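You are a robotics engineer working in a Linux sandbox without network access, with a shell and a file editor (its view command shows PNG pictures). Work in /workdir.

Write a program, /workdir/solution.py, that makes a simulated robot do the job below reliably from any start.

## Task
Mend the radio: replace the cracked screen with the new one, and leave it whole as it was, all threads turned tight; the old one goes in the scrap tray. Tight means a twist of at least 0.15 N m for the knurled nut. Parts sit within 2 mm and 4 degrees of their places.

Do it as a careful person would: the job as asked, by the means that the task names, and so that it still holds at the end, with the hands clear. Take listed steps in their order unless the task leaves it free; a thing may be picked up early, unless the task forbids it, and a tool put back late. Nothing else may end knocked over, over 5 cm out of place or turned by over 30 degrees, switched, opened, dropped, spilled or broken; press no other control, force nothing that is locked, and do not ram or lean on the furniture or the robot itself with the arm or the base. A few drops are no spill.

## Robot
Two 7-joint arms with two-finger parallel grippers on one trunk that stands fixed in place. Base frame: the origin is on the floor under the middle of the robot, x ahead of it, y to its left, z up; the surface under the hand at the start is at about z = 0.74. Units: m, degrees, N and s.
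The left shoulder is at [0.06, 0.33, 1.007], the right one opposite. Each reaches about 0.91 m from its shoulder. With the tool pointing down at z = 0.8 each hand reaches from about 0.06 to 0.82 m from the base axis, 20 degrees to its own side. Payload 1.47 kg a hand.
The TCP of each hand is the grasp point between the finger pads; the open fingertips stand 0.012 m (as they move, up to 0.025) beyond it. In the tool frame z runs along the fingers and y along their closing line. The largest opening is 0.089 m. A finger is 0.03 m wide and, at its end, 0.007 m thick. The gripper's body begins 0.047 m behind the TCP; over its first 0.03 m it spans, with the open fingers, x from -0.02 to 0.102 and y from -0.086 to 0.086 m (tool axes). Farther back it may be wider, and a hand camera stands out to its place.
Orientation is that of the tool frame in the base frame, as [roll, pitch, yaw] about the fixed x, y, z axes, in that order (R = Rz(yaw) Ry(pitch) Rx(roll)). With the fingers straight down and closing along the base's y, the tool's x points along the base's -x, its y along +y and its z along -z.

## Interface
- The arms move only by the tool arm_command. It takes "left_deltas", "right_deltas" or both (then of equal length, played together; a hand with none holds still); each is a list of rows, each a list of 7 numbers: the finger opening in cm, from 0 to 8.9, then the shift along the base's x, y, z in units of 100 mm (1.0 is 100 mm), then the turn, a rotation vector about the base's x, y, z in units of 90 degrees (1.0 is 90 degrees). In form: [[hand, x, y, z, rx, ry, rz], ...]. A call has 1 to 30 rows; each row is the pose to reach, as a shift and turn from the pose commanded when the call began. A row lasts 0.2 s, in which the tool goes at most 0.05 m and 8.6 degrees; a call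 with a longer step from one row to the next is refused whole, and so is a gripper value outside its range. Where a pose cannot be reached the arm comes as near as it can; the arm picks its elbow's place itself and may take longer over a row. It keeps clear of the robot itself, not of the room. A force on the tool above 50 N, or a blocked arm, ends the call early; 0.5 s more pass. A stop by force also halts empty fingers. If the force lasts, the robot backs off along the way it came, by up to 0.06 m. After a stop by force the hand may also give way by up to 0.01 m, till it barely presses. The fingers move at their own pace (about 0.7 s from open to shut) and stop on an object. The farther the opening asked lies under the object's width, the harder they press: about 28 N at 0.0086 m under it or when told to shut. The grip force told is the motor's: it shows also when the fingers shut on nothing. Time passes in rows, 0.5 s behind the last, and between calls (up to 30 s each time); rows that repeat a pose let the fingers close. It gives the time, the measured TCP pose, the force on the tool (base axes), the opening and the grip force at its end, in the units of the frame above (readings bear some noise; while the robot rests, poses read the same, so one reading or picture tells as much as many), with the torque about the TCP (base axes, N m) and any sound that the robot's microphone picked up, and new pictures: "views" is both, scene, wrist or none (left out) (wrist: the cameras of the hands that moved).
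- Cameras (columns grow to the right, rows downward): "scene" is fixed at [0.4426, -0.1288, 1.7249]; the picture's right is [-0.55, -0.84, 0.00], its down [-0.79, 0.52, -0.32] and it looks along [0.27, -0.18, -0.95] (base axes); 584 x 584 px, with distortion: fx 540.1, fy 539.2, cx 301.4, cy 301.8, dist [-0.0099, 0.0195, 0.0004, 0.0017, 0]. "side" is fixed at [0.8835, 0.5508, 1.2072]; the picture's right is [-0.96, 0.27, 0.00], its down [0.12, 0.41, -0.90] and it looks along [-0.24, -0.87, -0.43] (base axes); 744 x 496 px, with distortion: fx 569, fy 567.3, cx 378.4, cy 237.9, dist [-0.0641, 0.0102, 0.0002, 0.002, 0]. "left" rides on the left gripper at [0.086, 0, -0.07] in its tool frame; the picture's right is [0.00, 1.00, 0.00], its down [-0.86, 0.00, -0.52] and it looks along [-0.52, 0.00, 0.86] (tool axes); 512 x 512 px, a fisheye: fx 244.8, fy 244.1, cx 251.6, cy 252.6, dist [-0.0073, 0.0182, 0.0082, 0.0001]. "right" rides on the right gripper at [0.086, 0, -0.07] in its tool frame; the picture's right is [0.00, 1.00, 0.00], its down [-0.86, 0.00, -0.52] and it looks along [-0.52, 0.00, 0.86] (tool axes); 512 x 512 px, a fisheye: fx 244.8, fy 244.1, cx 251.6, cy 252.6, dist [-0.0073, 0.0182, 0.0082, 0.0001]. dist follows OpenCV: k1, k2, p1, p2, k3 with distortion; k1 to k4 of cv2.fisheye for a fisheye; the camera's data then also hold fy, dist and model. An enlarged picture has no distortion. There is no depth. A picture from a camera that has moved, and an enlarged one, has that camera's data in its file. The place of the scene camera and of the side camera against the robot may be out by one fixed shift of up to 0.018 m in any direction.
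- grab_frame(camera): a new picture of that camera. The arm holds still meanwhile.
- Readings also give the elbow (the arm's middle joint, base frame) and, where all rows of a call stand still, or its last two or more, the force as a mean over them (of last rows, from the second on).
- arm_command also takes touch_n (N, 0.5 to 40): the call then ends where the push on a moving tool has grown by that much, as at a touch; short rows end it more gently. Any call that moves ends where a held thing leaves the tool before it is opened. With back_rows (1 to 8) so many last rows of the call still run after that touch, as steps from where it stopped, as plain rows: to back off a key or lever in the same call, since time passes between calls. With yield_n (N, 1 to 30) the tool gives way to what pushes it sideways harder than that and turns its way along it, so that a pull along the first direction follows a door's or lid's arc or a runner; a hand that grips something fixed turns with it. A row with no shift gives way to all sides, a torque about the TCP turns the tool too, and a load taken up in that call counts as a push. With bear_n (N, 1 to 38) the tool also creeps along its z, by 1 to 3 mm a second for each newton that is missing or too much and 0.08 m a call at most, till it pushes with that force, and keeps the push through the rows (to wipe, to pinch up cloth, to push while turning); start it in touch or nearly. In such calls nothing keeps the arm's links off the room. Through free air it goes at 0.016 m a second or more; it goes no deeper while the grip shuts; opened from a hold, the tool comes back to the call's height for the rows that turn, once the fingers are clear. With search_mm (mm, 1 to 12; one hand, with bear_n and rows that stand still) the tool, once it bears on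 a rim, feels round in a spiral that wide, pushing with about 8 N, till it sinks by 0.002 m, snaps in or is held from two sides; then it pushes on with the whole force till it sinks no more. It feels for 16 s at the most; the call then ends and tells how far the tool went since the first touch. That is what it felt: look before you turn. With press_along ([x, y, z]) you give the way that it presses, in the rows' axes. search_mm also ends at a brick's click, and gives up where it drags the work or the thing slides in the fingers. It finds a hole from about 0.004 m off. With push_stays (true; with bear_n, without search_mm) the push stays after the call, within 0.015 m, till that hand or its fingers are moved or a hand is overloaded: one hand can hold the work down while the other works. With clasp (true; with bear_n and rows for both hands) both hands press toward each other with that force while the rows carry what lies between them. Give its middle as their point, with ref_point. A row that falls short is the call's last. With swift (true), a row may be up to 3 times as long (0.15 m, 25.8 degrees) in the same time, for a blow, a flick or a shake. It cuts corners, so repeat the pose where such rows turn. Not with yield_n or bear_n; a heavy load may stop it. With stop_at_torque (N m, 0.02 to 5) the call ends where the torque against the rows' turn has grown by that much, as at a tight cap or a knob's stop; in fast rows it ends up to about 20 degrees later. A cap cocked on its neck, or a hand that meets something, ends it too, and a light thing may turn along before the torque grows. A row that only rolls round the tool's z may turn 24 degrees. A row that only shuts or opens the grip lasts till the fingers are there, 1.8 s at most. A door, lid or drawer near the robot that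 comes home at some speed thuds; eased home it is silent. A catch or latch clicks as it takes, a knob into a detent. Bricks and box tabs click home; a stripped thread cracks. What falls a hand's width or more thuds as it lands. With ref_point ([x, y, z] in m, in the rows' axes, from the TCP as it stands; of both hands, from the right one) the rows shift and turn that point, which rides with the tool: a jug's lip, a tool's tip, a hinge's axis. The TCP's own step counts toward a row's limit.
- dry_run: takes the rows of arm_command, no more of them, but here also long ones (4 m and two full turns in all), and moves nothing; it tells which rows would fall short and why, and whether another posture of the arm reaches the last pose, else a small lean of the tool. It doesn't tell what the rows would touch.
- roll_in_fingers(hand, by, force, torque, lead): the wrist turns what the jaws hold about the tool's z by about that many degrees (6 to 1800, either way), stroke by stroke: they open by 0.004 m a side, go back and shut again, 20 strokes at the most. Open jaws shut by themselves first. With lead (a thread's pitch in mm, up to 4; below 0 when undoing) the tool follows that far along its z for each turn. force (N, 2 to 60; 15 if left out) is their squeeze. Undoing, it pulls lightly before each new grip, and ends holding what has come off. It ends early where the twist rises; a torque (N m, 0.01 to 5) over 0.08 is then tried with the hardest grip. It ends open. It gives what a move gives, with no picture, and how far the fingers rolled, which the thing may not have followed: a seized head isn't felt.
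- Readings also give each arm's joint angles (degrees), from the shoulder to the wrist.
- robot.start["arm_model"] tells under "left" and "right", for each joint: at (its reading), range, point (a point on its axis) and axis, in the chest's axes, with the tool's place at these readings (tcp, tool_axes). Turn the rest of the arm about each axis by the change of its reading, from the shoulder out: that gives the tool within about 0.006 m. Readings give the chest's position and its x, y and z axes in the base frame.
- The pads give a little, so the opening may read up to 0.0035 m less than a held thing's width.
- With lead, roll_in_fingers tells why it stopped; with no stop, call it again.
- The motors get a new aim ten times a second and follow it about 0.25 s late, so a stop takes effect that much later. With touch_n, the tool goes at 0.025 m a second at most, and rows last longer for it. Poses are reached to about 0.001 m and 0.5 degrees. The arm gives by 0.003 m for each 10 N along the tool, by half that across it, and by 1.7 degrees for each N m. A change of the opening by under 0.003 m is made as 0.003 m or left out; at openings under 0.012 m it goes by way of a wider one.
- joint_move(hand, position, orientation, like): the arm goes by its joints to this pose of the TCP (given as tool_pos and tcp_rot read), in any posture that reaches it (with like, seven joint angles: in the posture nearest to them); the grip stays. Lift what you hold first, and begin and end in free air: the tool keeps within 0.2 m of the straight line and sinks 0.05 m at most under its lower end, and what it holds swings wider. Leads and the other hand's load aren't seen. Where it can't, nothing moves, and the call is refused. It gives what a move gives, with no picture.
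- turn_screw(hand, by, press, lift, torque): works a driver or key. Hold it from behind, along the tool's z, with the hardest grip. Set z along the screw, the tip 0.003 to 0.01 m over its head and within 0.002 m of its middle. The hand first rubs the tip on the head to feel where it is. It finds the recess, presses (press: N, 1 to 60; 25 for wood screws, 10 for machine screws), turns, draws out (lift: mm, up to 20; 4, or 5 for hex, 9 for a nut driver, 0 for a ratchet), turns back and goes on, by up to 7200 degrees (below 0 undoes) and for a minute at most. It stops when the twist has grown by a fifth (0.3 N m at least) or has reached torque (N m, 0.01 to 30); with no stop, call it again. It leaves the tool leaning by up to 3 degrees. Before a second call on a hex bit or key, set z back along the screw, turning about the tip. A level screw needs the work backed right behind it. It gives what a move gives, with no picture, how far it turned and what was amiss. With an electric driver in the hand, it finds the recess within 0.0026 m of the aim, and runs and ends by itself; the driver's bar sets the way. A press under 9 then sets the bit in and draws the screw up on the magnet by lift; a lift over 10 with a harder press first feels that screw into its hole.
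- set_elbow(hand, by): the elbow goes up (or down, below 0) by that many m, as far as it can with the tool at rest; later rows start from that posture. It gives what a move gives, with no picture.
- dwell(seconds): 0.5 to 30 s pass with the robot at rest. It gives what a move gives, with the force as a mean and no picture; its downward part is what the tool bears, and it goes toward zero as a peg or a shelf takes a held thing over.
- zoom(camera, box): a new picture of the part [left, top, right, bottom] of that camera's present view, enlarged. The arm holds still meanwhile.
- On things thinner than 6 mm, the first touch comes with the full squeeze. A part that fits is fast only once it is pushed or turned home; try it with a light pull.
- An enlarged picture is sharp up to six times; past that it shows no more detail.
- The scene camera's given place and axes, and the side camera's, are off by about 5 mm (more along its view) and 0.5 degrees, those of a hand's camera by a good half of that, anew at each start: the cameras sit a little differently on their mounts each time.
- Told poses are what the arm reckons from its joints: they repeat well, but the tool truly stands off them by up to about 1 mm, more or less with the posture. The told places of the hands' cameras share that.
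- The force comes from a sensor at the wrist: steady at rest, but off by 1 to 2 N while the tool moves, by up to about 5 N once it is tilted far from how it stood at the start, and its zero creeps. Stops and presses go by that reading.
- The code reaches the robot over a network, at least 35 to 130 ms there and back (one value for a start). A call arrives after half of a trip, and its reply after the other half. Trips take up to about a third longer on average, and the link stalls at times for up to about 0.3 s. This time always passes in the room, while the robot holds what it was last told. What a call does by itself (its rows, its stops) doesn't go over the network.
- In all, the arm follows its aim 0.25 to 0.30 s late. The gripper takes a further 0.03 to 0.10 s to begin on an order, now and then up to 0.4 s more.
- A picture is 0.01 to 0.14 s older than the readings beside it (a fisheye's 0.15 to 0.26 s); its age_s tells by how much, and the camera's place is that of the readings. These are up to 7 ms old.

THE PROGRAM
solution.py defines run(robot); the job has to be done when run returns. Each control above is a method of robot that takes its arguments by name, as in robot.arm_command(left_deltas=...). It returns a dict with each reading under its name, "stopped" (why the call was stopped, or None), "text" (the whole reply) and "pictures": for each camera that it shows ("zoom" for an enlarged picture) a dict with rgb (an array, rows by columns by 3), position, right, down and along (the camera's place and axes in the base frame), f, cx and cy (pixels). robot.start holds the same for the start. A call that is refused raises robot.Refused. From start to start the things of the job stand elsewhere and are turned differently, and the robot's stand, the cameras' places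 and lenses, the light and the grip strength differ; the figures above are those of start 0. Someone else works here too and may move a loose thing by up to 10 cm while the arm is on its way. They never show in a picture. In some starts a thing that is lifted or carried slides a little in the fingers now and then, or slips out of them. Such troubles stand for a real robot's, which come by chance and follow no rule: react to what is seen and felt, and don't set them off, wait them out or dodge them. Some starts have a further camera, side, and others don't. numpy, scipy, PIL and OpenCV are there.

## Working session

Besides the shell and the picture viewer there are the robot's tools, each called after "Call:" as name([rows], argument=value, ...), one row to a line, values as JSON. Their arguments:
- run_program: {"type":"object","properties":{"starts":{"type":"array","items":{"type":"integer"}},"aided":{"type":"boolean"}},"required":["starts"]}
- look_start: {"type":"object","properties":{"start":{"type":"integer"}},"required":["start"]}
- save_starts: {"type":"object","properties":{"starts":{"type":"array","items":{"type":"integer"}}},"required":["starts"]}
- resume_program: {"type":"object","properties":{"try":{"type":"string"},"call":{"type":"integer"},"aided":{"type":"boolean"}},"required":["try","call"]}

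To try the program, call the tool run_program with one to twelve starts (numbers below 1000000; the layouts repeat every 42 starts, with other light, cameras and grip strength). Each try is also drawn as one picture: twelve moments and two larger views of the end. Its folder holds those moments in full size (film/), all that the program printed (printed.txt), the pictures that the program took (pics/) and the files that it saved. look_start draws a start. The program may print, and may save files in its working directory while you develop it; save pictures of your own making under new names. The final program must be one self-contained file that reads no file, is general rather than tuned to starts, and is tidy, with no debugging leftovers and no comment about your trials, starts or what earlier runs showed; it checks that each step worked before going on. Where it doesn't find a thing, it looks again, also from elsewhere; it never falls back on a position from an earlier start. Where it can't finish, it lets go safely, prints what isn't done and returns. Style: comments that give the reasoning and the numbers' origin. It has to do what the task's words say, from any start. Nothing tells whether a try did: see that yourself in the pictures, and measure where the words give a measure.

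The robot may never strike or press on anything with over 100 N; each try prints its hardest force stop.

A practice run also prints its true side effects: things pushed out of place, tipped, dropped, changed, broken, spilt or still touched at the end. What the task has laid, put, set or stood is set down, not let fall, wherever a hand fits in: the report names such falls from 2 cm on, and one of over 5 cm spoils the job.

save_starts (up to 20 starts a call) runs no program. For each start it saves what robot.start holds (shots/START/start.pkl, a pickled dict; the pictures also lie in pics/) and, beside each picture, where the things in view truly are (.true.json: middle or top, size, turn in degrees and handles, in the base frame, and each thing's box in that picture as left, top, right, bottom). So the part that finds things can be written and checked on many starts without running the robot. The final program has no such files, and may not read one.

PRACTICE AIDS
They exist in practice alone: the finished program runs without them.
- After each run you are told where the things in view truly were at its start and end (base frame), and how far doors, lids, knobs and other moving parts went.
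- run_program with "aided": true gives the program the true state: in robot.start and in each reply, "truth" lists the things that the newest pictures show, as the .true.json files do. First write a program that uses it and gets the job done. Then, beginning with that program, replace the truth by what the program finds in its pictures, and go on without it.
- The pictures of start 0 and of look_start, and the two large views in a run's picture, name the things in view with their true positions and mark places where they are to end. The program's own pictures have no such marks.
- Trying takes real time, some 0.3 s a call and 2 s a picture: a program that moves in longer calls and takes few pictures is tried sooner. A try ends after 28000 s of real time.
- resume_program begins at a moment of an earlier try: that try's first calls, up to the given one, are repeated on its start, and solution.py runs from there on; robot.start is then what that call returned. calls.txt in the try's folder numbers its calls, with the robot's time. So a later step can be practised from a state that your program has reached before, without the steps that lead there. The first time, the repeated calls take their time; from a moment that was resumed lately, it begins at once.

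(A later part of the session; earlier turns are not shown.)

Call:
run_program(starts=[184,185,186,187,188,189,190,191,192,193,194,195], aided=true)

```text
start 184: the program ran to its end; ended at 824 s after 505 calls; force stops 0; side effects: none; picture: runs/049_start184/film.png
truly, at the start (base frame, m): radio body middle [0.675, -0.175, 0.773], turned -53.0 degrees; new screen middle [0.452, -0.23, 0.749], turned -19.0 degrees; screen frame middle [0.623, -0.214, 0.775], turned -53.0 degrees; face plate middle [0.659, -0.187, 0.783], turned -53.0 degrees; knurled nut middle [0.581, -0.166, 0.789], turned -53.0 degrees; knurled nut middle [0.658, -0.268, 0.789], turned -53.0 degrees; cracked screen middle [0.623, -0.214, 0.77], turned -53.0 degrees; scrap top [0.5, 0.107, 0.744], turned 174.0 degrees; scrap tray middle [0.5, 0.107, 0.752], turned 174.0 degrees
truly, at the end (base frame, m): radio body middle [0.673, -0.176, 0.773], turned -52.0 degrees; new screen middle [0.621, -0.216, 0.77], turned -52.0 degrees; screen frame middle [0.621, -0.216, 0.775], turned -52.0 degrees; face plate middle [0.658, -0.189, 0.783], turned -52.0 degrees; knurled nut middle [0.579, -0.168, 0.789], turned 2.0 degrees; knurled nut middle [0.657, -0.27, 0.789], turned 15.0 degrees; cracked screen middle [0.5, 0.106, 0.753], turned 45.0 degrees; scrap top [0.5, 0.107, 0.744], turned 174.0 degrees
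DROP face plate lifting #155 (657.9 -188.6 805.0 | 0.0 0.0 -52.2)
take out the face plate: the face plate slipped out of the fingers
DROP face plate lifting #166 (658.1 -188.6 794.2 | -0.1 -0.1 -51.9)
take out the face plate: the face plate slipped out of the fingers
DROP cracked screen lifting #218 (621.1 -216.7 783.9 | 0.0 0.0 -52.1)
put the cracked screen in the scrap tray: the cracked screen slipped out of the fingers
DROP cracked screen lifting #230 (621.6 -215.4 789.6 | 0.0 0.0 -52.5)
put the cracked screen in the scrap tray: the cracked screen slipped out of the fingers
the radio is mended
END clock 824.2 calls 505

start 185: the program ran to its end; ended at 1154 s after 669 calls; force stops 0; side effects: none; picture: runs/049_start185/film.png
truly, at the start (base frame, m): radio body middle [0.51, -0.165, 0.773], turned -84.0 degrees; new screen middle [0.677, -0.177, 0.749], turned 171.0 degrees; screen frame middle [0.445, -0.173, 0.775], turned -84.0 degrees; face plate middle [0.491, -0.167, 0.783], turned -84.0 degrees; knurled nut middle [0.434, -0.11, 0.789], turned -84.0 degrees; knurled nut middle [0.448, -0.237, 0.789], turned -84.0 degrees; cracked screen middle [0.445, -0.173, 0.77], turned -84.0 degrees; scrap top [0.612, 0.133, 0.744], turned -125.0 degrees; scrap tray middle [0.612, 0.133, 0.752], turned -125.0 degrees
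truly, at the end (base frame, m): radio body middle [0.531, -0.179, 0.773], turned -78.0 degrees; new screen middle [0.467, -0.192, 0.77], turned 102.0 degrees; screen frame middle [0.467, -0.192, 0.775], turned -78.0 degrees; face plate middle [0.511, -0.184, 0.783], turned -79.0 degrees; knurled nut middle [0.45, -0.131, 0.789], turned -104.0 degrees; knurled nut middle [0.475, -0.256, 0.789], turned 66.0 degrees; cracked screen middle [0.611, 0.133, 0.753], turned 161.0 degrees; scrap top [0.612, 0.133, 0.744], turned -125.0 degrees
DROP left nut lifting #80 (433.5 -109.2 809.3 | 0.0 -0.2 179.1)
unscrew the left nut: the left nut slipped out of the fingers
unscrew the left nut: the left nut slipped out of the fingers
DROP right nut lifting #183 (476.5 -252.8 816.1 | -0.2 0.1 168.5)
unscrew the right nut: the right nut slipped out of the fingers
unscrew the right nut: the right nut slipped out of the fingers
DROP right nut lifting #212 (410.9 -22.6 779.7 | 0.0 0.0 -136.9)
unscrew the right nut: the right nut slipped out of the fingers
DROP right nut lifting #228 (409.8 -22.0 751.3 | 0.0 0.0 -136.9)
unscrew the right nut: the right nut slipped out of the fingers
put the cracked screen in the scrap tray: the fingers did not shut on the cracked screen
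screw the right nut on tight: the right nut slipped out of the fingers
the radio is mended
END clock 1153.6 calls 669

start 186: the program ran to its end; ended at 1036 s after 601 calls; force stops 0; side effects: none; picture: runs/049_start186/film.png
truly, at the start (base frame, m): radio body middle [0.768, -0.245, 0.773], turned -96.0 degrees; new screen middle [0.564, -0.001, 0.749], turned 128.0 degrees; screen frame middle [0.703, -0.238, 0.775], turned -96.0 degrees; face plate middle [0.749, -0.243, 0.783], turned -96.0 degrees; knurled nut middle [0.706, -0.174, 0.789], turned -96.0 degrees; knurled nut middle [0.692, -0.301, 0.789], turned -96.0 degrees; cracked screen middle [0.703, -0.238, 0.77], turned -96.0 degrees; scrap top [0.779, 0.001, 0.744], turned -69.0 degrees
truly, at the end (base frame, m): radio body middle [0.767, -0.244, 0.773], turned -96.0 degrees; new screen middle [0.702, -0.238, 0.77], turned 84.0 degrees; screen frame middle [0.702, -0.238, 0.775], turned -96.0 degrees; face plate middle [0.747, -0.242, 0.783], turned -96.0 degrees; knurled nut middle [0.704, -0.173, 0.789], turned -35.0 degrees; knurled nut middle [0.691, -0.301, 0.789], turned -41.0 degrees; cracked screen middle [0.779, 0.001, 0.753], turned 155.0 degrees; scrap top [0.779, 0.001, 0.744], turned -69.0 degrees
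DROP left nut carrying #82 (627.7 -293.8 815.6 | 0.1 0.0 16.1)
unscrew the left nut: the left nut slipped out of the fingers
DROP right nut lifting #140 (691.1 -300.9 808.4 | -0.2 0.0 152.4)
unscrew the right nut: the right nut slipped out of the fingers
DROP face plate carrying #181 (653.0 -218.8 816.5 | 0.1 -0.0 -95.3)
take out the face plate: the face plate slipped out of the fingers
DROP face plate lifting #192 (651.0 -221.6 806.9 | 18.8 -0.0 -96.7)
take out the face plate: the face plate slipped out of the fingers
fit the new screen: the new screen does not sit in its seat
fit the new screen: the fingers did not shut on the new screen
fit the new screen: the new screen does not sit in its seat
the radio is mended
END clock 1036.3 calls 601

start 187: the program ran to its end; ended at 847 s after 511 calls; force stops 0; side effects: none; picture: runs/049_start187/film.png
truly, at the start (base frame, m): radio body middle [0.656, -0.178, 0.773], turned -20.0 degrees; new screen middle [0.489, -0.252, 0.749], turned -123.0 degrees; screen frame middle [0.634, -0.24, 0.775], turned -20.0 degrees; face plate middle [0.649, -0.196, 0.783], turned -20.0 degrees; knurled nut middle [0.572, -0.222, 0.789], turned -20.0 degrees; knurled nut middle [0.693, -0.265, 0.789], turned -20.0 degrees; cracked screen middle [0.634, -0.24, 0.77], turned -20.0 degrees; scrap top [0.561, 0.049, 0.744], turned -121.0 degrees; scrap tray middle [0.561, 0.049, 0.752], turned -121.0 degrees
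truly, at the end (base frame, m): radio body middle [0.656, -0.181, 0.773], turned -20.0 degrees; new screen middle [0.634, -0.243, 0.77], turned 160.0 degrees; screen frame middle [0.634, -0.243, 0.775], turned -20.0 degrees; face plate middle [0.649, -0.2, 0.783], turned -20.0 degrees; knurled nut middle [0.572, -0.225, 0.789], turned 55.0 degrees; knurled nut middle [0.692, -0.269, 0.789], turned 19.0 degrees; cracked screen middle [0.561, 0.048, 0.753], turned 37.0 degrees; scrap top [0.561, 0.049, 0.744], turned -121.0 degrees
DROP right nut lifting #141 (692.1 -267.8 815.7 | -0.2 0.0 168.8)
unscrew the right nut: the right nut slipped out of the fingers
DROP cracked screen lifting #216 (633.3 -242.8 790.2 | 0.0 0.0 -19.5)
put the cracked screen in the scrap tray: the cracked screen slipped out of the fingers
DROP cracked screen lifting #228 (632.5 -242.7 795.2 | -0.1 -0.0 -18.9)
put the cracked screen in the scrap tray: the cracked screen slipped out of the fingers
DROP cracked screen lifting #240 (632.7 -242.0 779.2 | 0.1 -0.0 -19.3)
put the cracked screen in the scrap tray: the cracked screen slipped out of the fingers
the radio is mended
END clock 847.4 calls 511

start 188: the program ran to its end; ended at 1062 s after 662 calls; force stops 0; side effects: none; picture: runs/049_start188/film.png
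truly, at the start (base frame, m): radio body middle [0.665, -0.214, 0.773], turned -114.0 degrees; new screen middle [0.578, -0.001, 0.749], turned -99.0 degrees; screen frame middle [0.605, -0.187, 0.775], turned -114.0 degrees; face plate middle [0.647, -0.206, 0.783], turned -114.0 degrees; knurled nut middle [0.628, -0.127, 0.789], turned -114.0 degrees; knurled nut middle [0.575, -0.244, 0.789], turned -114.0 degrees; cracked screen middle [0.605, -0.187, 0.77], turned -114.0 degrees; scrap top [0.746, 0.1, 0.744], turned -74.0 degrees; scrap tray middle [0.746, 0.1, 0.752], turned -74.0 degrees
truly, at the end (base frame, m): radio body middle [0.664, -0.213, 0.773], turned -113.0 degrees; new screen middle [0.604, -0.187, 0.77], turned -113.0 degrees; screen frame middle [0.604, -0.187, 0.775], turned -113.0 degrees; face plate middle [0.646, -0.205, 0.783], turned -113.0 degrees; knurled nut middle [0.625, -0.127, 0.789], turned -63.0 degrees; knurled nut middle [0.574, -0.244, 0.789], turned -75.0 degrees; cracked screen middle [0.746, 0.1, 0.753], turned 161.0 degrees; scrap top [0.746, 0.1, 0.744], turned -74.0 degrees
DROP left nut lifting #81 (627.5 -126.4 807.7 | -0.1 0.0 141.4)
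unscrew the left nut: the left nut slipped out of the fingers
DROP right nut lifting #161 (574.9 -244.1 815.7 | 0.0 0.1 124.6)
unscrew the right nut: the right nut slipped out of the fingers
DROP right nut lifting #185 (575.1 -244.4 815.9 | 0.2 0.2 158.3)
unscrew the right nut: the right nut slipped out of the fingers
DROP right nut lifting #206 (574.4 -245.2 815.9 | 0.0 0.0 160.6)
unscrew the right nut: the right nut slipped out of the fingers
screw the left nut on tight: the left nut does not go into its seat
the radio is mended
END clock 1061.8 calls 662

start 189: the program ran to its end; ended at 960 s after 588 calls; force stops 0; side effects: none; picture: runs/049_start189/film.png
truly, at the start (base frame, m): radio body middle [0.659, -0.319, 0.773], turned -150.0 degrees; new screen middle [0.73, -0.084, 0.749], turned -38.0 degrees; screen frame middle [0.626, -0.262, 0.775], turned -150.0 degrees; face plate middle [0.649, -0.302, 0.783], turned -150.0 degrees; knurled nut middle [0.679, -0.227, 0.789], turned -150.0 degrees; knurled nut middle [0.568, -0.291, 0.789], turned -150.0 degrees; cracked screen middle [0.626, -0.262, 0.77], turned -150.0 degrees; scrap top [0.664, 0.074, 0.744], turned -83.0 degrees; scrap tray middle [0.664, 0.074, 0.752], turned -83.0 degrees
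truly, at the end (base frame, m): radio body middle [0.652, -0.34, 0.773], turned -141.0 degrees; new screen middle [0.611, -0.289, 0.77], turned 39.0 degrees; screen frame middle [0.612, -0.289, 0.775], turned -141.0 degrees; face plate middle [0.64, -0.325, 0.783], turned -142.0 degrees; knurled nut middle [0.658, -0.246, 0.789], turned 172.0 degrees; knurled nut middle [0.558, -0.326, 0.789], turned -84.0 degrees; cracked screen middle [0.663, 0.073, 0.753], turned 157.0 degrees; scrap top [0.664, 0.074, 0.744], turned -83.0 degrees
DROP left nut lifting #84 (680.0 -226.7 816.1 | 0.0 0.1 158.2)
unscrew the left nut: the left nut slipped out of the fingers
DROP left nut lifting #106 (679.4 -226.5 815.8 | 0.1 0.2 160.7)
unscrew the left nut: the left nut slipped out of the fingers
unscrew the left nut: the left nut slipped out of the fingers
DROP left nut lifting #149 (665.0 -247.1 815.7 | 0.0 0.0 164.1)
unscrew the left nut: the left nut slipped out of the fingers
DROP face plate lifting #246 (640.4 -324.0 798.2 | 0.0 -0.1 -141.6)
take out the face plate: the face plate slipped out of the fingers
put the cracked screen in the scrap tray: the fingers did not shut on the cracked screen
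the radio is mended
END clock 959.5 calls 588

start 190: the program ran to its end; ended at 1037 s after 583 calls; force stops 0; side effects: none; picture: runs/049_start190/film.png
truly, at the start (base frame, m): radio body middle [0.771, -0.215, 0.773], turned -83.0 degrees; new screen middle [0.787, 0.002, 0.749], turned 24.0 degrees; screen frame middle [0.705, -0.223, 0.775], turned -83.0 degrees; face plate middle [0.751, -0.217, 0.783], turned -83.0 degrees; knurled nut middle [0.693, -0.16, 0.789], turned -83.0 degrees; knurled nut middle [0.709, -0.287, 0.789], turned -83.0 degrees; cracked screen middle [0.705, -0.223, 0.77], turned -83.0 degrees; scrap top [0.699, 0.228, 0.744], turned -46.0 degrees; scrap tray middle [0.699, 0.228, 0.752], turned -46.0 degrees
truly, at the end (base frame, m): radio body middle [0.77, -0.215, 0.773], turned -83.0 degrees; new screen middle [0.705, -0.223, 0.77], turned -83.0 degrees; screen frame middle [0.705, -0.223, 0.775], turned -83.0 degrees; face plate middle [0.751, -0.217, 0.783], turned -83.0 degrees; knurled nut middle [0.693, -0.159, 0.789], turned -29.0 degrees; knurled nut middle [0.708, -0.286, 0.789], turned -31.0 degrees; cracked screen middle [0.699, 0.227, 0.753], turned 171.0 degrees; scrap top [0.699, 0.228, 0.744], turned -46.0 degrees
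DROP right nut carrying #142 (697.2 -304.2 815.9 | 0.2 -0.1 4.2)
unscrew the right nut: the right nut slipped out of the fingers
take out the face plate: the face plate slipped out of the fingers
DROP face plate lifting #189 (697.3 -179.8 810.6 | 13.4 2.3 -77.8)
take out the face plate: the face plate slipped out of the fingers
DROP screen frame carrying #225 (670.3 -249.0 815.9 | 0.0 0.0 -82.6)
take out the screen frame: the screen frame slipped out of the fingers
DROP screen frame carrying #239 (514.1 -424.6 817.1 | 0.1 0.2 -157.3)
take out the screen frame: the screen frame slipped out of the fingers
the radio is mended
END clock 1036.9 calls 583

start 191: the program ran to its end; ended at 876 s after 541 calls; force stops 0; side effects: none; picture: runs/049_start191/film.png
truly, at the start (base frame, m): radio body middle [0.707, -0.343, 0.773], turned -71.0 degrees; new screen middle [0.689, -0.149, 0.749], turned 144.0 degrees; screen frame middle [0.645, -0.364, 0.775], turned -71.0 degrees; face plate middle [0.688, -0.349, 0.783], turned -71.0 degrees; knurled nut middle [0.62, -0.305, 0.789], turned -71.0 degrees; knurled nut middle [0.662, -0.426, 0.789], turned -71.0 degrees; cracked screen middle [0.645, -0.364, 0.77], turned -71.0 degrees; scrap top [0.611, 0.016, 0.744], turned 153.0 degrees; scrap tray middle [0.611, 0.016, 0.752], turned 153.0 degrees
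truly, at the end (base frame, m): radio body middle [0.724, -0.349, 0.773], turned -63.0 degrees; new screen middle [0.666, -0.379, 0.77], turned 117.0 degrees; screen frame middle [0.666, -0.379, 0.775], turned -63.0 degrees; face plate middle [0.707, -0.359, 0.783], turned -63.0 degrees; knurled nut middle [0.633, -0.324, 0.789], turned -91.0 degrees; knurled nut middle [0.691, -0.438, 0.789], turned -9.0 degrees; cracked screen middle [0.61, 0.015, 0.753], turned 32.0 degrees; scrap top [0.611, 0.016, 0.744], turned 153.0 degrees
DROP left nut lifting #84 (620.5 -303.3 815.6 | -0.1 0.2 150.6)
unscrew the left nut: the left nut slipped out of the fingers
DROP left nut lifting #106 (620.1 -304.4 806.5 | 0.1 0.2 153.0)
unscrew the left nut: the left nut slipped out of the fingers
DROP left nut lifting #129 (619.2 -303.0 816.3 | 0.1 -0.2 155.7)
unscrew the left nut: the left nut slipped out of the fingers
unscrew the left nut: the left nut slipped out of the fingers
DROP face plate carrying #250 (662.3 -336.8 815.5 | 0.1 0.0 -64.2)
take out the face plate: the face plate slipped out of the fingers
the radio is mended
END clock 875.9 calls 541

start 192: the program ran to its end; ended at 764 s after 467 calls; force stops 0; side effects: none; picture: runs/049_start192/film.png
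truly, at the start (base frame, m): radio body middle [0.54, -0.145, 0.773], turned -60.0 degrees; new screen middle [0.635, 0.014, 0.749], turned -7.0 degrees; screen frame middle [0.483, -0.178, 0.775], turned -60.0 degrees; face plate middle [0.523, -0.155, 0.783], turned -60.0 degrees; knurled nut middle [0.447, -0.124, 0.789], turned -60.0 degrees; knurled nut middle [0.511, -0.235, 0.789], turned -60.0 degrees; cracked screen middle [0.483, -0.178, 0.77], turned -60.0 degrees; scrap top [0.569, 0.172, 0.744], turned -104.0 degrees; scrap tray middle [0.569, 0.172, 0.752], turned -104.0 degrees
truly, at the end (base frame, m): radio body middle [0.538, -0.145, 0.773], turned -60.0 degrees; new screen middle [0.481, -0.178, 0.77], turned -60.0 degrees; screen frame middle [0.481, -0.179, 0.775], turned -60.0 degrees; face plate middle [0.521, -0.155, 0.783], turned -60.0 degrees; knurled nut middle [0.445, -0.125, 0.789], turned -6.0 degrees; knurled nut middle [0.509, -0.236, 0.789], turned -14.0 degrees; cracked screen middle [0.568, 0.172, 0.753], turned -18.0 degrees; scrap top [0.569, 0.172, 0.744], turned -104.0 degrees
DROP cracked screen lifting #209 (415.0 235.0 762.9 | 0.0 0.0 -15.0)
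put the cracked screen in the scrap tray: the cracked screen slipped out of the fingers
the radio is mended
END clock 764.2 calls 467

start 193: the program ran to its end; ended at 802 s after 497 calls; force stops 0; side effects: none; picture: runs/049_start193/film.png
truly, at the start (base frame, m): radio body middle [0.504, -0.098, 0.773], turned -160.0 degrees; new screen middle [0.618, 0.135, 0.749], turned 80.0 degrees; screen frame middle [0.481, -0.036, 0.775], turned -160.0 degrees; face plate middle [0.497, -0.079, 0.783], turned -160.0 degrees; knurled nut middle [0.54, -0.01, 0.789], turned -160.0 degrees; knurled nut middle [0.42, -0.055, 0.789], turned -160.0 degrees; cracked screen middle [0.481, -0.036, 0.77], turned -160.0 degrees; scrap top [0.475, 0.138, 0.744], turned -63.0 degrees; scrap tray middle [0.475, 0.138, 0.752], turned -63.0 degrees
truly, at the end (base frame, m): radio body middle [0.505, -0.098, 0.773], turned -160.0 degrees; new screen middle [0.483, -0.036, 0.77], turned 20.0 degrees; screen frame middle [0.483, -0.036, 0.775], turned -160.0 degrees; face plate middle [0.499, -0.079, 0.783], turned -160.0 degrees; knurled nut middle [0.542, -0.01, 0.789], turned -84.0 degrees; knurled nut middle [0.421, -0.054, 0.789], turned -124.0 degrees; cracked screen middle [0.474, 0.138, 0.753], turned -132.0 degrees; scrap top [0.475, 0.138, 0.744], turned -63.0 degrees
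DROP right nut carrying #140 (341.7 -13.8 816.5 | 0.1 -0.1 31.1)
unscrew the right nut: the right nut slipped out of the fingers
DROP face plate lifting #157 (497.3 -78.9 807.8 | 0.0 0.0 -159.7)
take out the face plate: the face plate slipped out of the fingers
DROP screen frame lifting #189 (480.6 -36.0 800.9 | 0.0 -0.1 -159.4)
take out the screen frame: the screen frame slipped out of the fingers
DROP new screen lifting #247 (617.7 134.9 752.2 | 0.0 0.0 79.6)
fit the new screen: the new screen slipped out of the fingers
the radio is mended
END clock 802.2 calls 497

start 194: the program ran to its end; ended at 1002 s after 602 calls; force stops 0; side effects: none; picture: runs/049_start194/film.png
truly, at the start (base frame, m): radio body middle [0.786, -0.213, 0.773], turned -88.0 degrees; new screen middle [0.625, -0.166, 0.749], turned 50.0 degrees; screen frame middle [0.72, -0.215, 0.775], turned -88.0 degrees; face plate middle [0.766, -0.213, 0.783], turned -88.0 degrees; knurled nut middle [0.714, -0.151, 0.789], turned -88.0 degrees; knurled nut middle [0.719, -0.279, 0.789], turned -88.0 degrees; cracked screen middle [0.72, -0.215, 0.77], turned -88.0 degrees; scrap top [0.654, 0.013, 0.744], turned -159.0 degrees; scrap tray middle [0.654, 0.013, 0.752], turned -159.0 degrees
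truly, at the end (base frame, m): radio body middle [0.786, -0.213, 0.773], turned -87.0 degrees; new screen middle [0.72, -0.216, 0.77], turned 93.0 degrees; screen frame middle [0.721, -0.216, 0.775], turned -87.0 degrees; face plate middle [0.766, -0.214, 0.783], turned -87.0 degrees; knurled nut middle [0.713, -0.152, 0.789], turned -15.0 degrees; knurled nut middle [0.719, -0.28, 0.789], turned -27.0 degrees; cracked screen middle [0.654, 0.015, 0.753], turned 152.0 degrees; scrap top [0.654, 0.013, 0.744], turned -159.0 degrees
DROP screen frame carrying #178 (543.1 -200.9 816.0 | -0.2 -0.3 -87.4)
take out the screen frame: the screen frame slipped out of the fingers
DROP cracked screen lifting #213 (562.8 155.6 763.7 | 0.0 0.0 161.1)
put the cracked screen in the scrap tray: the cracked screen slipped out of the fingers
DROP cracked screen carrying #235 (583.5 121.5 816.4 | 0.0 0.0 158.7)
put the cracked screen in the scrap tray: the cracked screen slipped out of the fingers
fit the screen frame: the fingers did not shut on the screen frame
DROP left nut carrying #364 (681.7 -143.0 816.5 | 0.0 -0.1 15.1)
screw the left nut on tight: the left nut slipped out of the fingers
the radio is mended
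END clock 1001.6 calls 602

start 195: the program ran to its end; ended at 1021 s after 598 calls; force stops 0; side effects: none; picture: runs/049_start195/film.png
truly, at the start (base frame, m): radio body middle [0.602, -0.112, 0.773], turned -90.0 degrees; new screen middle [0.392, -0.078, 0.749], turned -72.0 degrees; screen frame middle [0.536, -0.113, 0.775], turned -90.0 degrees; face plate middle [0.582, -0.113, 0.783], turned -90.0 degrees; knurled nut middle [0.532, -0.049, 0.789], turned -90.0 degrees; knurled nut middle [0.533, -0.177, 0.789], turned -90.0 degrees; cracked screen middle [0.536, -0.113, 0.77], turned -90.0 degrees; scrap top [0.544, 0.168, 0.744], turned -72.0 degrees; scrap tray middle [0.544, 0.168, 0.752], turned -72.0 degrees
truly, at the end (base frame, m): radio body middle [0.598, -0.114, 0.773], turned -90.0 degrees; new screen middle [0.533, -0.114, 0.77], turned -90.0 degrees; screen frame middle [0.533, -0.114, 0.775], turned -90.0 degrees; face plate middle [0.579, -0.114, 0.783], turned -90.0 degrees; knurled nut middle [0.528, -0.05, 0.789], turned -26.0 degrees; knurled nut middle [0.528, -0.178, 0.789], turned -46.0 degrees; cracked screen middle [0.545, 0.168, 0.753], turned 162.0 degrees; scrap top [0.544, 0.168, 0.744], turned -72.0 degrees
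DROP right nut lifting #138 (531.7 -176.6 815.7 | 0.0 0.1 167.5)
unscrew the right nut: the right nut slipped out of the fingers
DROP right nut carrying #161 (549.0 -211.1 816.0 | 0.2 0.0 19.5)
unscrew the right nut: the right nut slipped out of the fingers
DROP screen frame lifting #195 (535.4 -113.0 798.1 | 0.0 0.0 -89.0)
take out the screen frame: the screen frame slipped out of the fingers
DROP cracked screen carrying #251 (516.6 175.0 815.5 | 0.0 0.0 158.2)
put the cracked screen in the scrap tray: the cracked screen slipped out of the fingers
fit the face plate: the face plate slipped out of the fingers
the radio is mended
END clock 1020.7 calls 598
```

```bash
cd /workdir && for s in 185 189 191; do echo == $s; grep -v -E "recog|cand " runs/049_start$s/log.txt | cut -c1-250 > /tmp/l$s.txt; grep -n -E "slipped|DROP" /tmp/l$s.txt | cut -c1-200; done; n=$(grep -n "DROP left nut lifting #80" /tmp/l185.txt | cut -d: -f1); sed -n "$((n-6)),$((n+50))p" /tmp/l185.txt
```

```text
== 185
78:DROP left nut lifting #80 (433.5 -109.2 809.3 | 0.0 -0.2 179.1)
81:unscrew the left nut: the left nut slipped out of the fingers
99:unscrew the left nut: the left nut slipped out of the fingers
177:DROP right nut lifting #183 (476.5 -252.8 816.1 | -0.2 0.1 168.5)
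180:unscrew the right nut: the right nut slipped out of the fingers
194:unscrew the right nut: the right nut slipped out of the fingers
206:DROP right nut lifting #212 (410.9 -22.6 779.7 | 0.0 0.0 -136.9)
209:unscrew the right nut: the right nut slipped out of the fingers
222:DROP right nut lifting #228 (409.8 -22.0 751.3 | 0.0 0.0 -136.9)
225:unscrew the right nut: the right nut slipped out of the fingers
529:screw the right nut on tight: the right nut slipped out of the fingers
== 189
82:DROP left nut lifting #84 (680.0 -226.7 816.1 | 0.0 0.1 158.2)
85:unscrew the left nut: the left nut slipped out of the fingers
102:DROP left nut lifting #106 (679.4 -226.5 815.8 | 0.1 0.2 160.7)
105:unscrew the left nut: the left nut slipped out of the fingers
122:unscrew the left nut: the left nut slipped out of the fingers
139:DROP left nut lifting #149 (665.0 -247.1 815.7 | 0.0 0.0 164.1)
142:unscrew the left nut: the left nut slipped out of the fingers
238:DROP face plate lifting #246 (640.4 -324.0 798.2 | 0.0 -0.1 -141.6)
241:take out the face plate: the face plate slipped out of the fingers
== 191
82:DROP left nut lifting #84 (620.5 -303.3 815.6 | -0.1 0.2 150.6)
85:unscrew the left nut: the left nut slipped out of the fingers
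102:DROP left nut lifting #106 (620.1 -304.4 806.5 | 0.1 0.2 153.0)
105:unscrew the left nut: the left nut slipped out of the fingers
123:DROP left nut lifting #129 (619.2 -303.0 816.3 | 0.1 -0.2 155.7)
126:unscrew the left nut: the left nut slipped out of the fingers
143:unscrew the left nut: the left nut slipped out of the fingers
243:DROP face plate carrying #250 (662.3 -336.8 815.5 | 0.1 0.0 -64.2)
246:take out the face plate: the face plate slipped out of the fingers
    [ 135.2 #75] r move 1 [ 4.15  0.    0.    0.83 -0.    0.    0.  ]  -> [ 433.9 -109.9  815.7] [-179.9, 0.1, -120.7] F [0.2, 0.0, 0.2] Mz 0.01 w 0.0413 g 0.0 j 28 7 1 151 | 
    [ 136.5 #76] r set_fingers 1 [0. 0. 0. 0. 0. 0. 0.]  -> [ 433.6 -109.6  815.8] [-179.9, 0.1, -120.6] F [-1.3, 0.9, 0.4] Mz 0.01 w 0.0248 g 28.2 j 28 7 1 151 | 
    [ 139.8 #77] r roll 13 [  0.   0.   0.   0.   0.  -0. 300.]  -> [ 433.8 -109.5  815.9] [179.9, -0.2, 179.2] F [0.0, 0.1, 0.5] Mz 0.0 w 0.0248 g 27.5 j 2 8 27 -144 | 
    [ 141.0 #78] r move 3 [0. 0. 0. 3. 0. 0. 0.]  -> [ 434.1 -109.2  819.1] [179.9, -0.1, 179.1] F [0.3, 0.1, 0.0] Mz 0.01 w 0.0248 g 27.4 j 2 8 27 -144 | 
    [ 142.3 #79] r move 3 [0. 0. 0. 3. 0. 0. 0.]  -> [ 434.  -109.5  821.1] [-180.0, -0.2, 179.1] F [0.1, 0.0, -0.1] Mz 0.0 w 0.0248 g 27.3 j 2 7 27 -144 | 
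    [ 143.4 #80] r move 2 [ 0.    0.    0.   15.68  0.    0.    0.  ]  -> [ 433.6 -109.2  837.3] [-180.0, -0.2, 179.1] F [0.0, 0.3, -0.4] Mz 0.01 w 0.0248 g 27.7 j 2 5 28 -145 | 
DROP left nut lifting #80 (433.5 -109.2 809.3 | 0.0 -0.2 179.1)
    [ 144.4 #81] r set_fingers 1 [3.65 0.   0.   0.   0.   0.   0.  ]  -> [ 433.7 -109.2  837.4] [-180.0, -0.2, 179.6] F [0.3, 0.0, -0.2] Mz 0.0 w 0.0368 g 0.1 j 2 5 28 -146 | 
    [ 145.7 #82] r set_fingers 1 [0. 0. 0. 0. 0. 0. 0.]  -> [ 433.7 -109.2  837.4] [-180.0, -0.2, 179.6] F [0.1, 0.1, -0.1] Mz 0.0 w 0.0 g 22.2 j 2 5 28 -146 | 
unscrew the left nut: the left nut slipped out of the fingers
    [ 147.0 #83] r set_fingers 1 [4.15 0.   0.   0.   0.   0.   0.  ]  -> [ 433.7 -109.2  837.4] [-180.0, -0.2, 179.6] F [0.2, 0.0, -0.3] Mz 0.0 w 0.0413 g 0.0 j 2 5 28 -146 | 
    [ 147.8 #84] r move 1 [4.15 0.   0.   6.6  0.   0.   0.  ]  -> [ 434.3 -109.2  843.8] [179.9, -0.2, 179.6] F [0.1, 0.0, -0.2] Mz 0.0 w 0.0413 g 0.0 j 2 4 28 -146 | 
    [ 152.9 #85] r move 22 [   4.15   42.62  -63.67   78.     -0.28   -0.05 -158.92]  -> [ 476.8 -173.8  922.3] [-179.9, 0.0, 20.3] F [-0.1, 0.3, 0.3] Mz 0.0 w 0.0413 g 0.0 j 0 -1 20 0 | 
    [ 153.8 #86] r move 1 [ 4.15  0.    0.    0.   -0.   -0.   -0.  ]  -> [ 476.7 -173.8  922.1] [-179.9, 0.0, 20.3] F [-0.2, 0.0, -0.1] Mz -0.01 w 0.0413 g 0.1 j 0 -1 20 0 | 
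    [ 155.9 #88] r move 6 [  4.15 -77.27  43.59 -44.03  -0.03  -0.01  10.02]  -> [ 399.3 -129.8  878. ] [-179.9, 0.1, 30.3] F [0.2, 0.2, 0.1] Mz 0.01 w 0.0413 g 0.0 j 5 -7 25 -3 | 
    [ 159.2 #90] r move 4 [ 4.15  0.72  0.32 16.12 -0.01 -0.04  0.06]  -> [ 400.2 -129.3  894.3] [-179.9, 0.1, 30.3] F [0.1, 0.0, -0.1] Mz 0.0 w 0.0413 g 0.0 j 5 -9 24 -3 | 
    [ 162.9 #92] r move 6 [  4.15  76.38 -43.69  27.82  -0.01  -0.04  -9.82]  -> [ 476.2 -173.2  922.1] [-179.9, 0.1, 20.7] F [0.0, 0.1, 0.1] Mz 0.01 w 0.0413 g 0.1 j 0 -1 20 0 | 
    [ 165.1 #94] r move 6 [  4.15 -42.94  64.02 -78.03  -0.01  -0.04   9.94]  -> [ 433.3 -108.7  844.1] [179.9, 0.1, 30.5] F [0.0, 0.1, -0.1] Mz 0.0 w 0.0413 g 0.0 j 5 4 25 2 | 
    [ 167.2 #95] r roll 7 [   4.15    0.      0.      0.     -0.03   -0.11 -149.67]  -> [ 433.2 -108.7  844.1] [-180.0, 0.0, -119.2] F [0.0, 0.1, 0.1] Mz 0.01 w 0.0413 g 0.1 j 13 4 17 151 | 
  [ 167.2 #96] fit PLATE confirm<confirm_radio (490.3 -167.3 765.8 | 0.0 0.0 -83.7) d (0.2 0.1 -0.1 | 0.0 0.0 -0.0) q 0.89 pic 96
    [ 168.8 #97] r move 4 [ 4.15  0.18 -0.21 -0.03  0.04 -0.01 -0.  ]  -> [ 433.3 -108.9  844.1] [-180.0, 0.0, -118.9] F [0.1, 0.2, 0.0] Mz 0.01 w 0.0413 g 0.1 j 13 4 17 150 | 
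    [ 170.7 #98] r move 6 [  4.15   0.07  -0.07 -28.37   0.     0.    -0.06] {'touch_n': 5} -> [ 433.8 -109.2  815.2] [-180.0, 0.0, -118.9] F [0.1, 0.0, 0.2] Mz 0.01 w 0.0413 g 0.1 j 14 8 16 152 | 
    [ 172.0 #99] r set_fingers 1 [0. 0. 0. 0. 0. 0. 0.]  -> [ 433.9 -109.4  815.2] [-180.0, 0.0, -118.9] F [0.5, -0.4, 0.3] Mz 0.0 w 0.0248 g 27.8 j 14 8 16 152 | 
    [ 175.1 #100] r roll 13 [  0.   0.   0.   0.   0.  -0. 300.]  -> [ 433.6 -108.4  816. ] [179.8, 0.2, 173.7] F [-0.3, 0.9, 0.1] Mz 0.0 w 0.0 g 15.6 j -22 12 52 -130 | stopped in row 13 (right hand): the held thing left the tool; the commanded pose
    [ 176.4 #101] r move 3 [0. 0. 0. 3. 0. 0. 0.]  -> [ 433.8 -108.2  819.1] [179.8, 0.3, 173.7] F [-0.1, 0.1, 0.1] Mz 0.01 w 0.0 g 16.1 j -22 12 53 -131 | 
    [ 177.7 #102] r move 3 [0. 0. 0. 3. 0. 0. 0.]  -> [ 433.6 -108.   821.6] [179.8, 0.2, 173.7] F [-0.1, 0.1, 0.0] Mz 0.01 w 0.0 g 15.7 j -23 11 53 -132 | 
    [ 178.9 #103] r move 3 [ 0.  0.  0. 22.  0.  0.  0.]  -> [ 433.3 -108.9  843.6] [179.7, 0.3, 173.6] F [-0.1, 0.1, 0.0] Mz 0.0 w 0.0 g 16.2 j -25 6 56 -136 | 
unscrew the left nut: the left nut slipped out of the fingers
    [ 180.2 #104] r set_fingers 1 [4.15 0.   0.   0.   0.   0.   0.  ]  -> [ 433.4 -108.8  843.6] [179.8, 0.2, 173.6] F [0.2, 0.3, -0.1] Mz 0.01 w 0.0413 g 0.1 j -25 6 56 -136 | 
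    [ 185.3 #105] r move 22 [   4.15   42.93  -63.68   78.4     0.36    0.46 -152.88]  -> [ 476.6 -171.7  922.3] [-179.9, -0.1, 20.8] F [-0.2, 0.0, 0.1] Mz 0.0 w 0.0413 g 0.0 j -24 -2 45 -1 | 
    [ 186.1 #106] r move 1 [ 4.15  0.    0.    0.    0.    0.   -0.  ]  -> [ 476.8 -172.   922.5] [-179.9, -0.1, 20.8] F [0.0, 0.0, -0.2] Mz 0.0 w 0.0413 g 0.1 j -24 -2 45 -1 | 
    [ 188.3 #108] r move 4 [  4.15  20.56 -12.55  -0.29  -0.04   0.02  -2.38]  -> [ 497.4 -184.9  922.1] [180.0, -0.1, 18.4] F [0.2, -0.2, 0.0] Mz 0.01 w 0.0413 g 0.1 j -25 1 44 1 | 
    [ 190.6 #110] r move 7 [  4.15 -98.04  55.78 -43.93  -0.01   0.03  12.27]  -> [ 399.  -128.6  877.9] [-180.0, 0.0, 30.6] F [0.2, -0.1, 0.2] Mz 0.01 w 0.0413 g 0.0 j -22 -11 52 -9 | 
    [ 194.1 #112] r move 4 [  4.15  14.24 -18.34  11.42  -0.    -0.    -3.29]  -> [ 413.4 -146.9  889.1] [180.0, 0.1, 27.6] F [0.2, 0.1, -0.1] Mz 0.0 w 0.0413 g 0.0 j -23 -11 50 -9 | 
    [ 197.6 #114] r move 6 [  4.15  83.77 -38.12  32.7    0.01  -0.03  -9.1 ]  -> [ 497.3 -185.7  921.9] [-180.0, 0.0, 18.3] F [-0.1, 0.1, 0.0] Mz 0.01 w 0.0413 g 0.1 j -29 1 48 1 | 
    [ 199.7 #116] r move 6 [  4.15 -47.86  57.89 -77.97  -0.    -0.     9.17]  -> [ 449.3 -127.2  844.5] [179.9, -0.2, 27.4] F [-0.1, -0.1, -0.1] Mz 0.01 w 0.0413 g 0.0 j -23 7 50 6 | 
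    [ 201.8 #117] r roll 7 [   4.15    0.      0.      0.      0.17    0.   -144.89]  -> [ 449.8 -127.4  844.2] [-179.8, -0.1, -117.8] F [-0.1, 0.2, 0.0] Mz 0.0 w 0.0413 g 0.1 j -7 6 34 149 | 
  [ 201.8 #118] fit PLATE confirm<confirm_radio (511.7 -180.9 765.6 | 0.0 0.0 -78.3) d (0.9 0.3 -0.2 | 0.0 0.0 0.0) q 0.89 pic 118
    [ 203.4 #119] r move 4 [ 4.15  0.42 -0.98 -0.15 -0.    0.07  0.  ]  -> [ 450.1 -128.2  844.3] [-179.9, -0.1, -117.6] F [-0.1, 0.3, 0.3] Mz 0.01 w 0.0413 g 0.0 j -7 5 34 148 | 
    [ 205.3 #120] r move 6 [  4.15  -0.12  -0.07 -28.7    0.04   0.01   0.05] {'touch_n': 5} -> [ 449.6 -128.2  815.4] [-179.9, -0.2, -117.5] F [0.0, 0.2, 0.2] Mz 0.01 w 0.0413 g 0.1 j -10 10 37 153 | 
    [ 206.6 #121] r set_fingers 1 [0. 0. 0. 0. 0. 0. 0.]  -> [ 449.7 -128.2  815.4] [-179.9, -0.1, -117.6] F [0.0, 0.0, 0.1] Mz 0.01 w 0.0243 g 28.0 j -10 10 37 153 | 
    [ 209.9 #122] r roll 13 [  0.   0.   0.   0.   0.  -0. 300.]  -> [ 449.8 -128.3  815.5] [-180.0, 0.0, -177.2] F [-0.9, 0.0, -0.1] Mz 0.0 w 0.0243 g 28.2 j -49 43 81 -117 | 
    [ 211.2 #123] r move 3 [0. 0. 0. 3. 0. 0. 0.]  -> [ 449.7 -128.5  818.9] [180.0, 0.0, -177.4] F [0.2, 0.5, 0.0] Mz 0.0 w 0.0243 g 27.4 j -50 43 81 -117 | 
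    [ 212.5 #124] r move 3 [0. 0. 0. 3. 0. 0. 0.]  -> [ 449.7 -128.7  821. ] [180.0, 0.0, -177.4] F [0.1, 0.1, 0.1] Mz -0.01 w 0.0243 g 27.9 j -50 43 82 -117 | 
    [ 213.8 #125] r move 3 [ 0.    0.    0.   22.61  0.    0.    0.  ]  -> [ 449.4 -129.2  844.1] [180.0, 0.0, -177.4] F [0.3, 0.1, -0.1] Mz 0.0 w 0.0243 g 28.0 j -53 42 86 -118 | 
    [ 215.6 #126] r roll 6 [   0.      0.      0.      0.     -0.      0.   -129.02]  -> [ 449.7 -128.9  843.7] [-180.0, -0.1, 53.4] F [0.1, 0.2, 0.1] Mz 0.01 w 0.0243 g 28.1 j -43 15 72 -10 | 
  [ 215.6 #126] spot left nut (330.0 -100.0 740.0 | 0.0 0.0 0.0)
    [ 217.9 #127] r move 8 [   0.   -119.71   28.42    0.     -0.     -0.     -0.14]  -> [330.3 -99.7 843.7] [-179.9, 0.1, 53.5] F [0.3, 0.1, 0.3] Mz 0.01 w 0.0243 g 28.1 j -78 20 117 6 | 
  [ 217.9 #128] askew NUT measure_hold<set_down (330.1 -99.8 816.0 | 0.1 0.1 53.5) d (-0.2 0.0 0.3 | 0.0 0.0 -0.0) q 1.00 pic 128
    [ 219.6 #129] r move 4 [ 0.    0.04  0.05  0.09  0.01 -0.04 -0.03]  -> [330.3 -99.7 843.7] [-179.9, 0.1, 53.5] F [0.1, 0.2, 0.1] Mz 0.01 w 0.0243 g 28.1 j -78 20 117 6 | 
    [ 222.9 #130] r move 13 [  0.    -0.05  -0.05 -64.16   0.01  -0.04  -0.03] {'touch_n': 4} -> [ 330.4 -100.4  780.3] [-179.8, 0.0, 53.5] F [0.2, 0.2, -0.1] Mz 0.01 w 0.0243 g 27.6 j -61 -4 103 -19 | 
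    [ 225.3 #131] r move 11 [  0.   0.   0. -20.   0.   0.   0.] {'touch_n': 2.5} -> [329.9 -99.8 767.4] [-179.9, 0.0, 53.5] F [0.0, -0.1, 0.4] Mz 0.0 w 0.0243 g 28.0 j -69 -9 113 -28 | stopped in row 9 (right hand): TOUCH
    [ 226.3 #132] r move 4 [ 0.    0.    0.   -7.65  0.    0.    0.  ] {'touch_n': 2.5} -> [329.9 -99.9 767.4] [-179.8, 0.0, 53.5] F [0.0, 0.0, 0.4] Mz 0.0 w 0.0243 g 27.8 j -69 -9 113 -28 | stopped in row 2 (right hand): TOUCH
    [ 227.3 #133] r set_fingers 1 [4.15 0.   0.   0.   0.   0.   0.  ]  -> [329.9 -99.9 767.4] [-179.8, 0.0, 53.5] F [-0.2, 0.3, 0.2] Mz 0.0 w 0.0416 g 0.0 j -69 -9 113 -28 | 
    [ 228.8 #134] r move 4 [ 4.15  0.    0.   76.6   0.    0.    0.  ]  -> [ 330.6 -100.4  843.7] [-179.9, -0.1, 53.5] F [0.1, 0.0, 0.2] Mz 0.0 w 0.0416 g 0.0 j -77 21 116 7 | 
done: unscrew the left nut
  [ 228.8 #134] step unscrew the right nut
```

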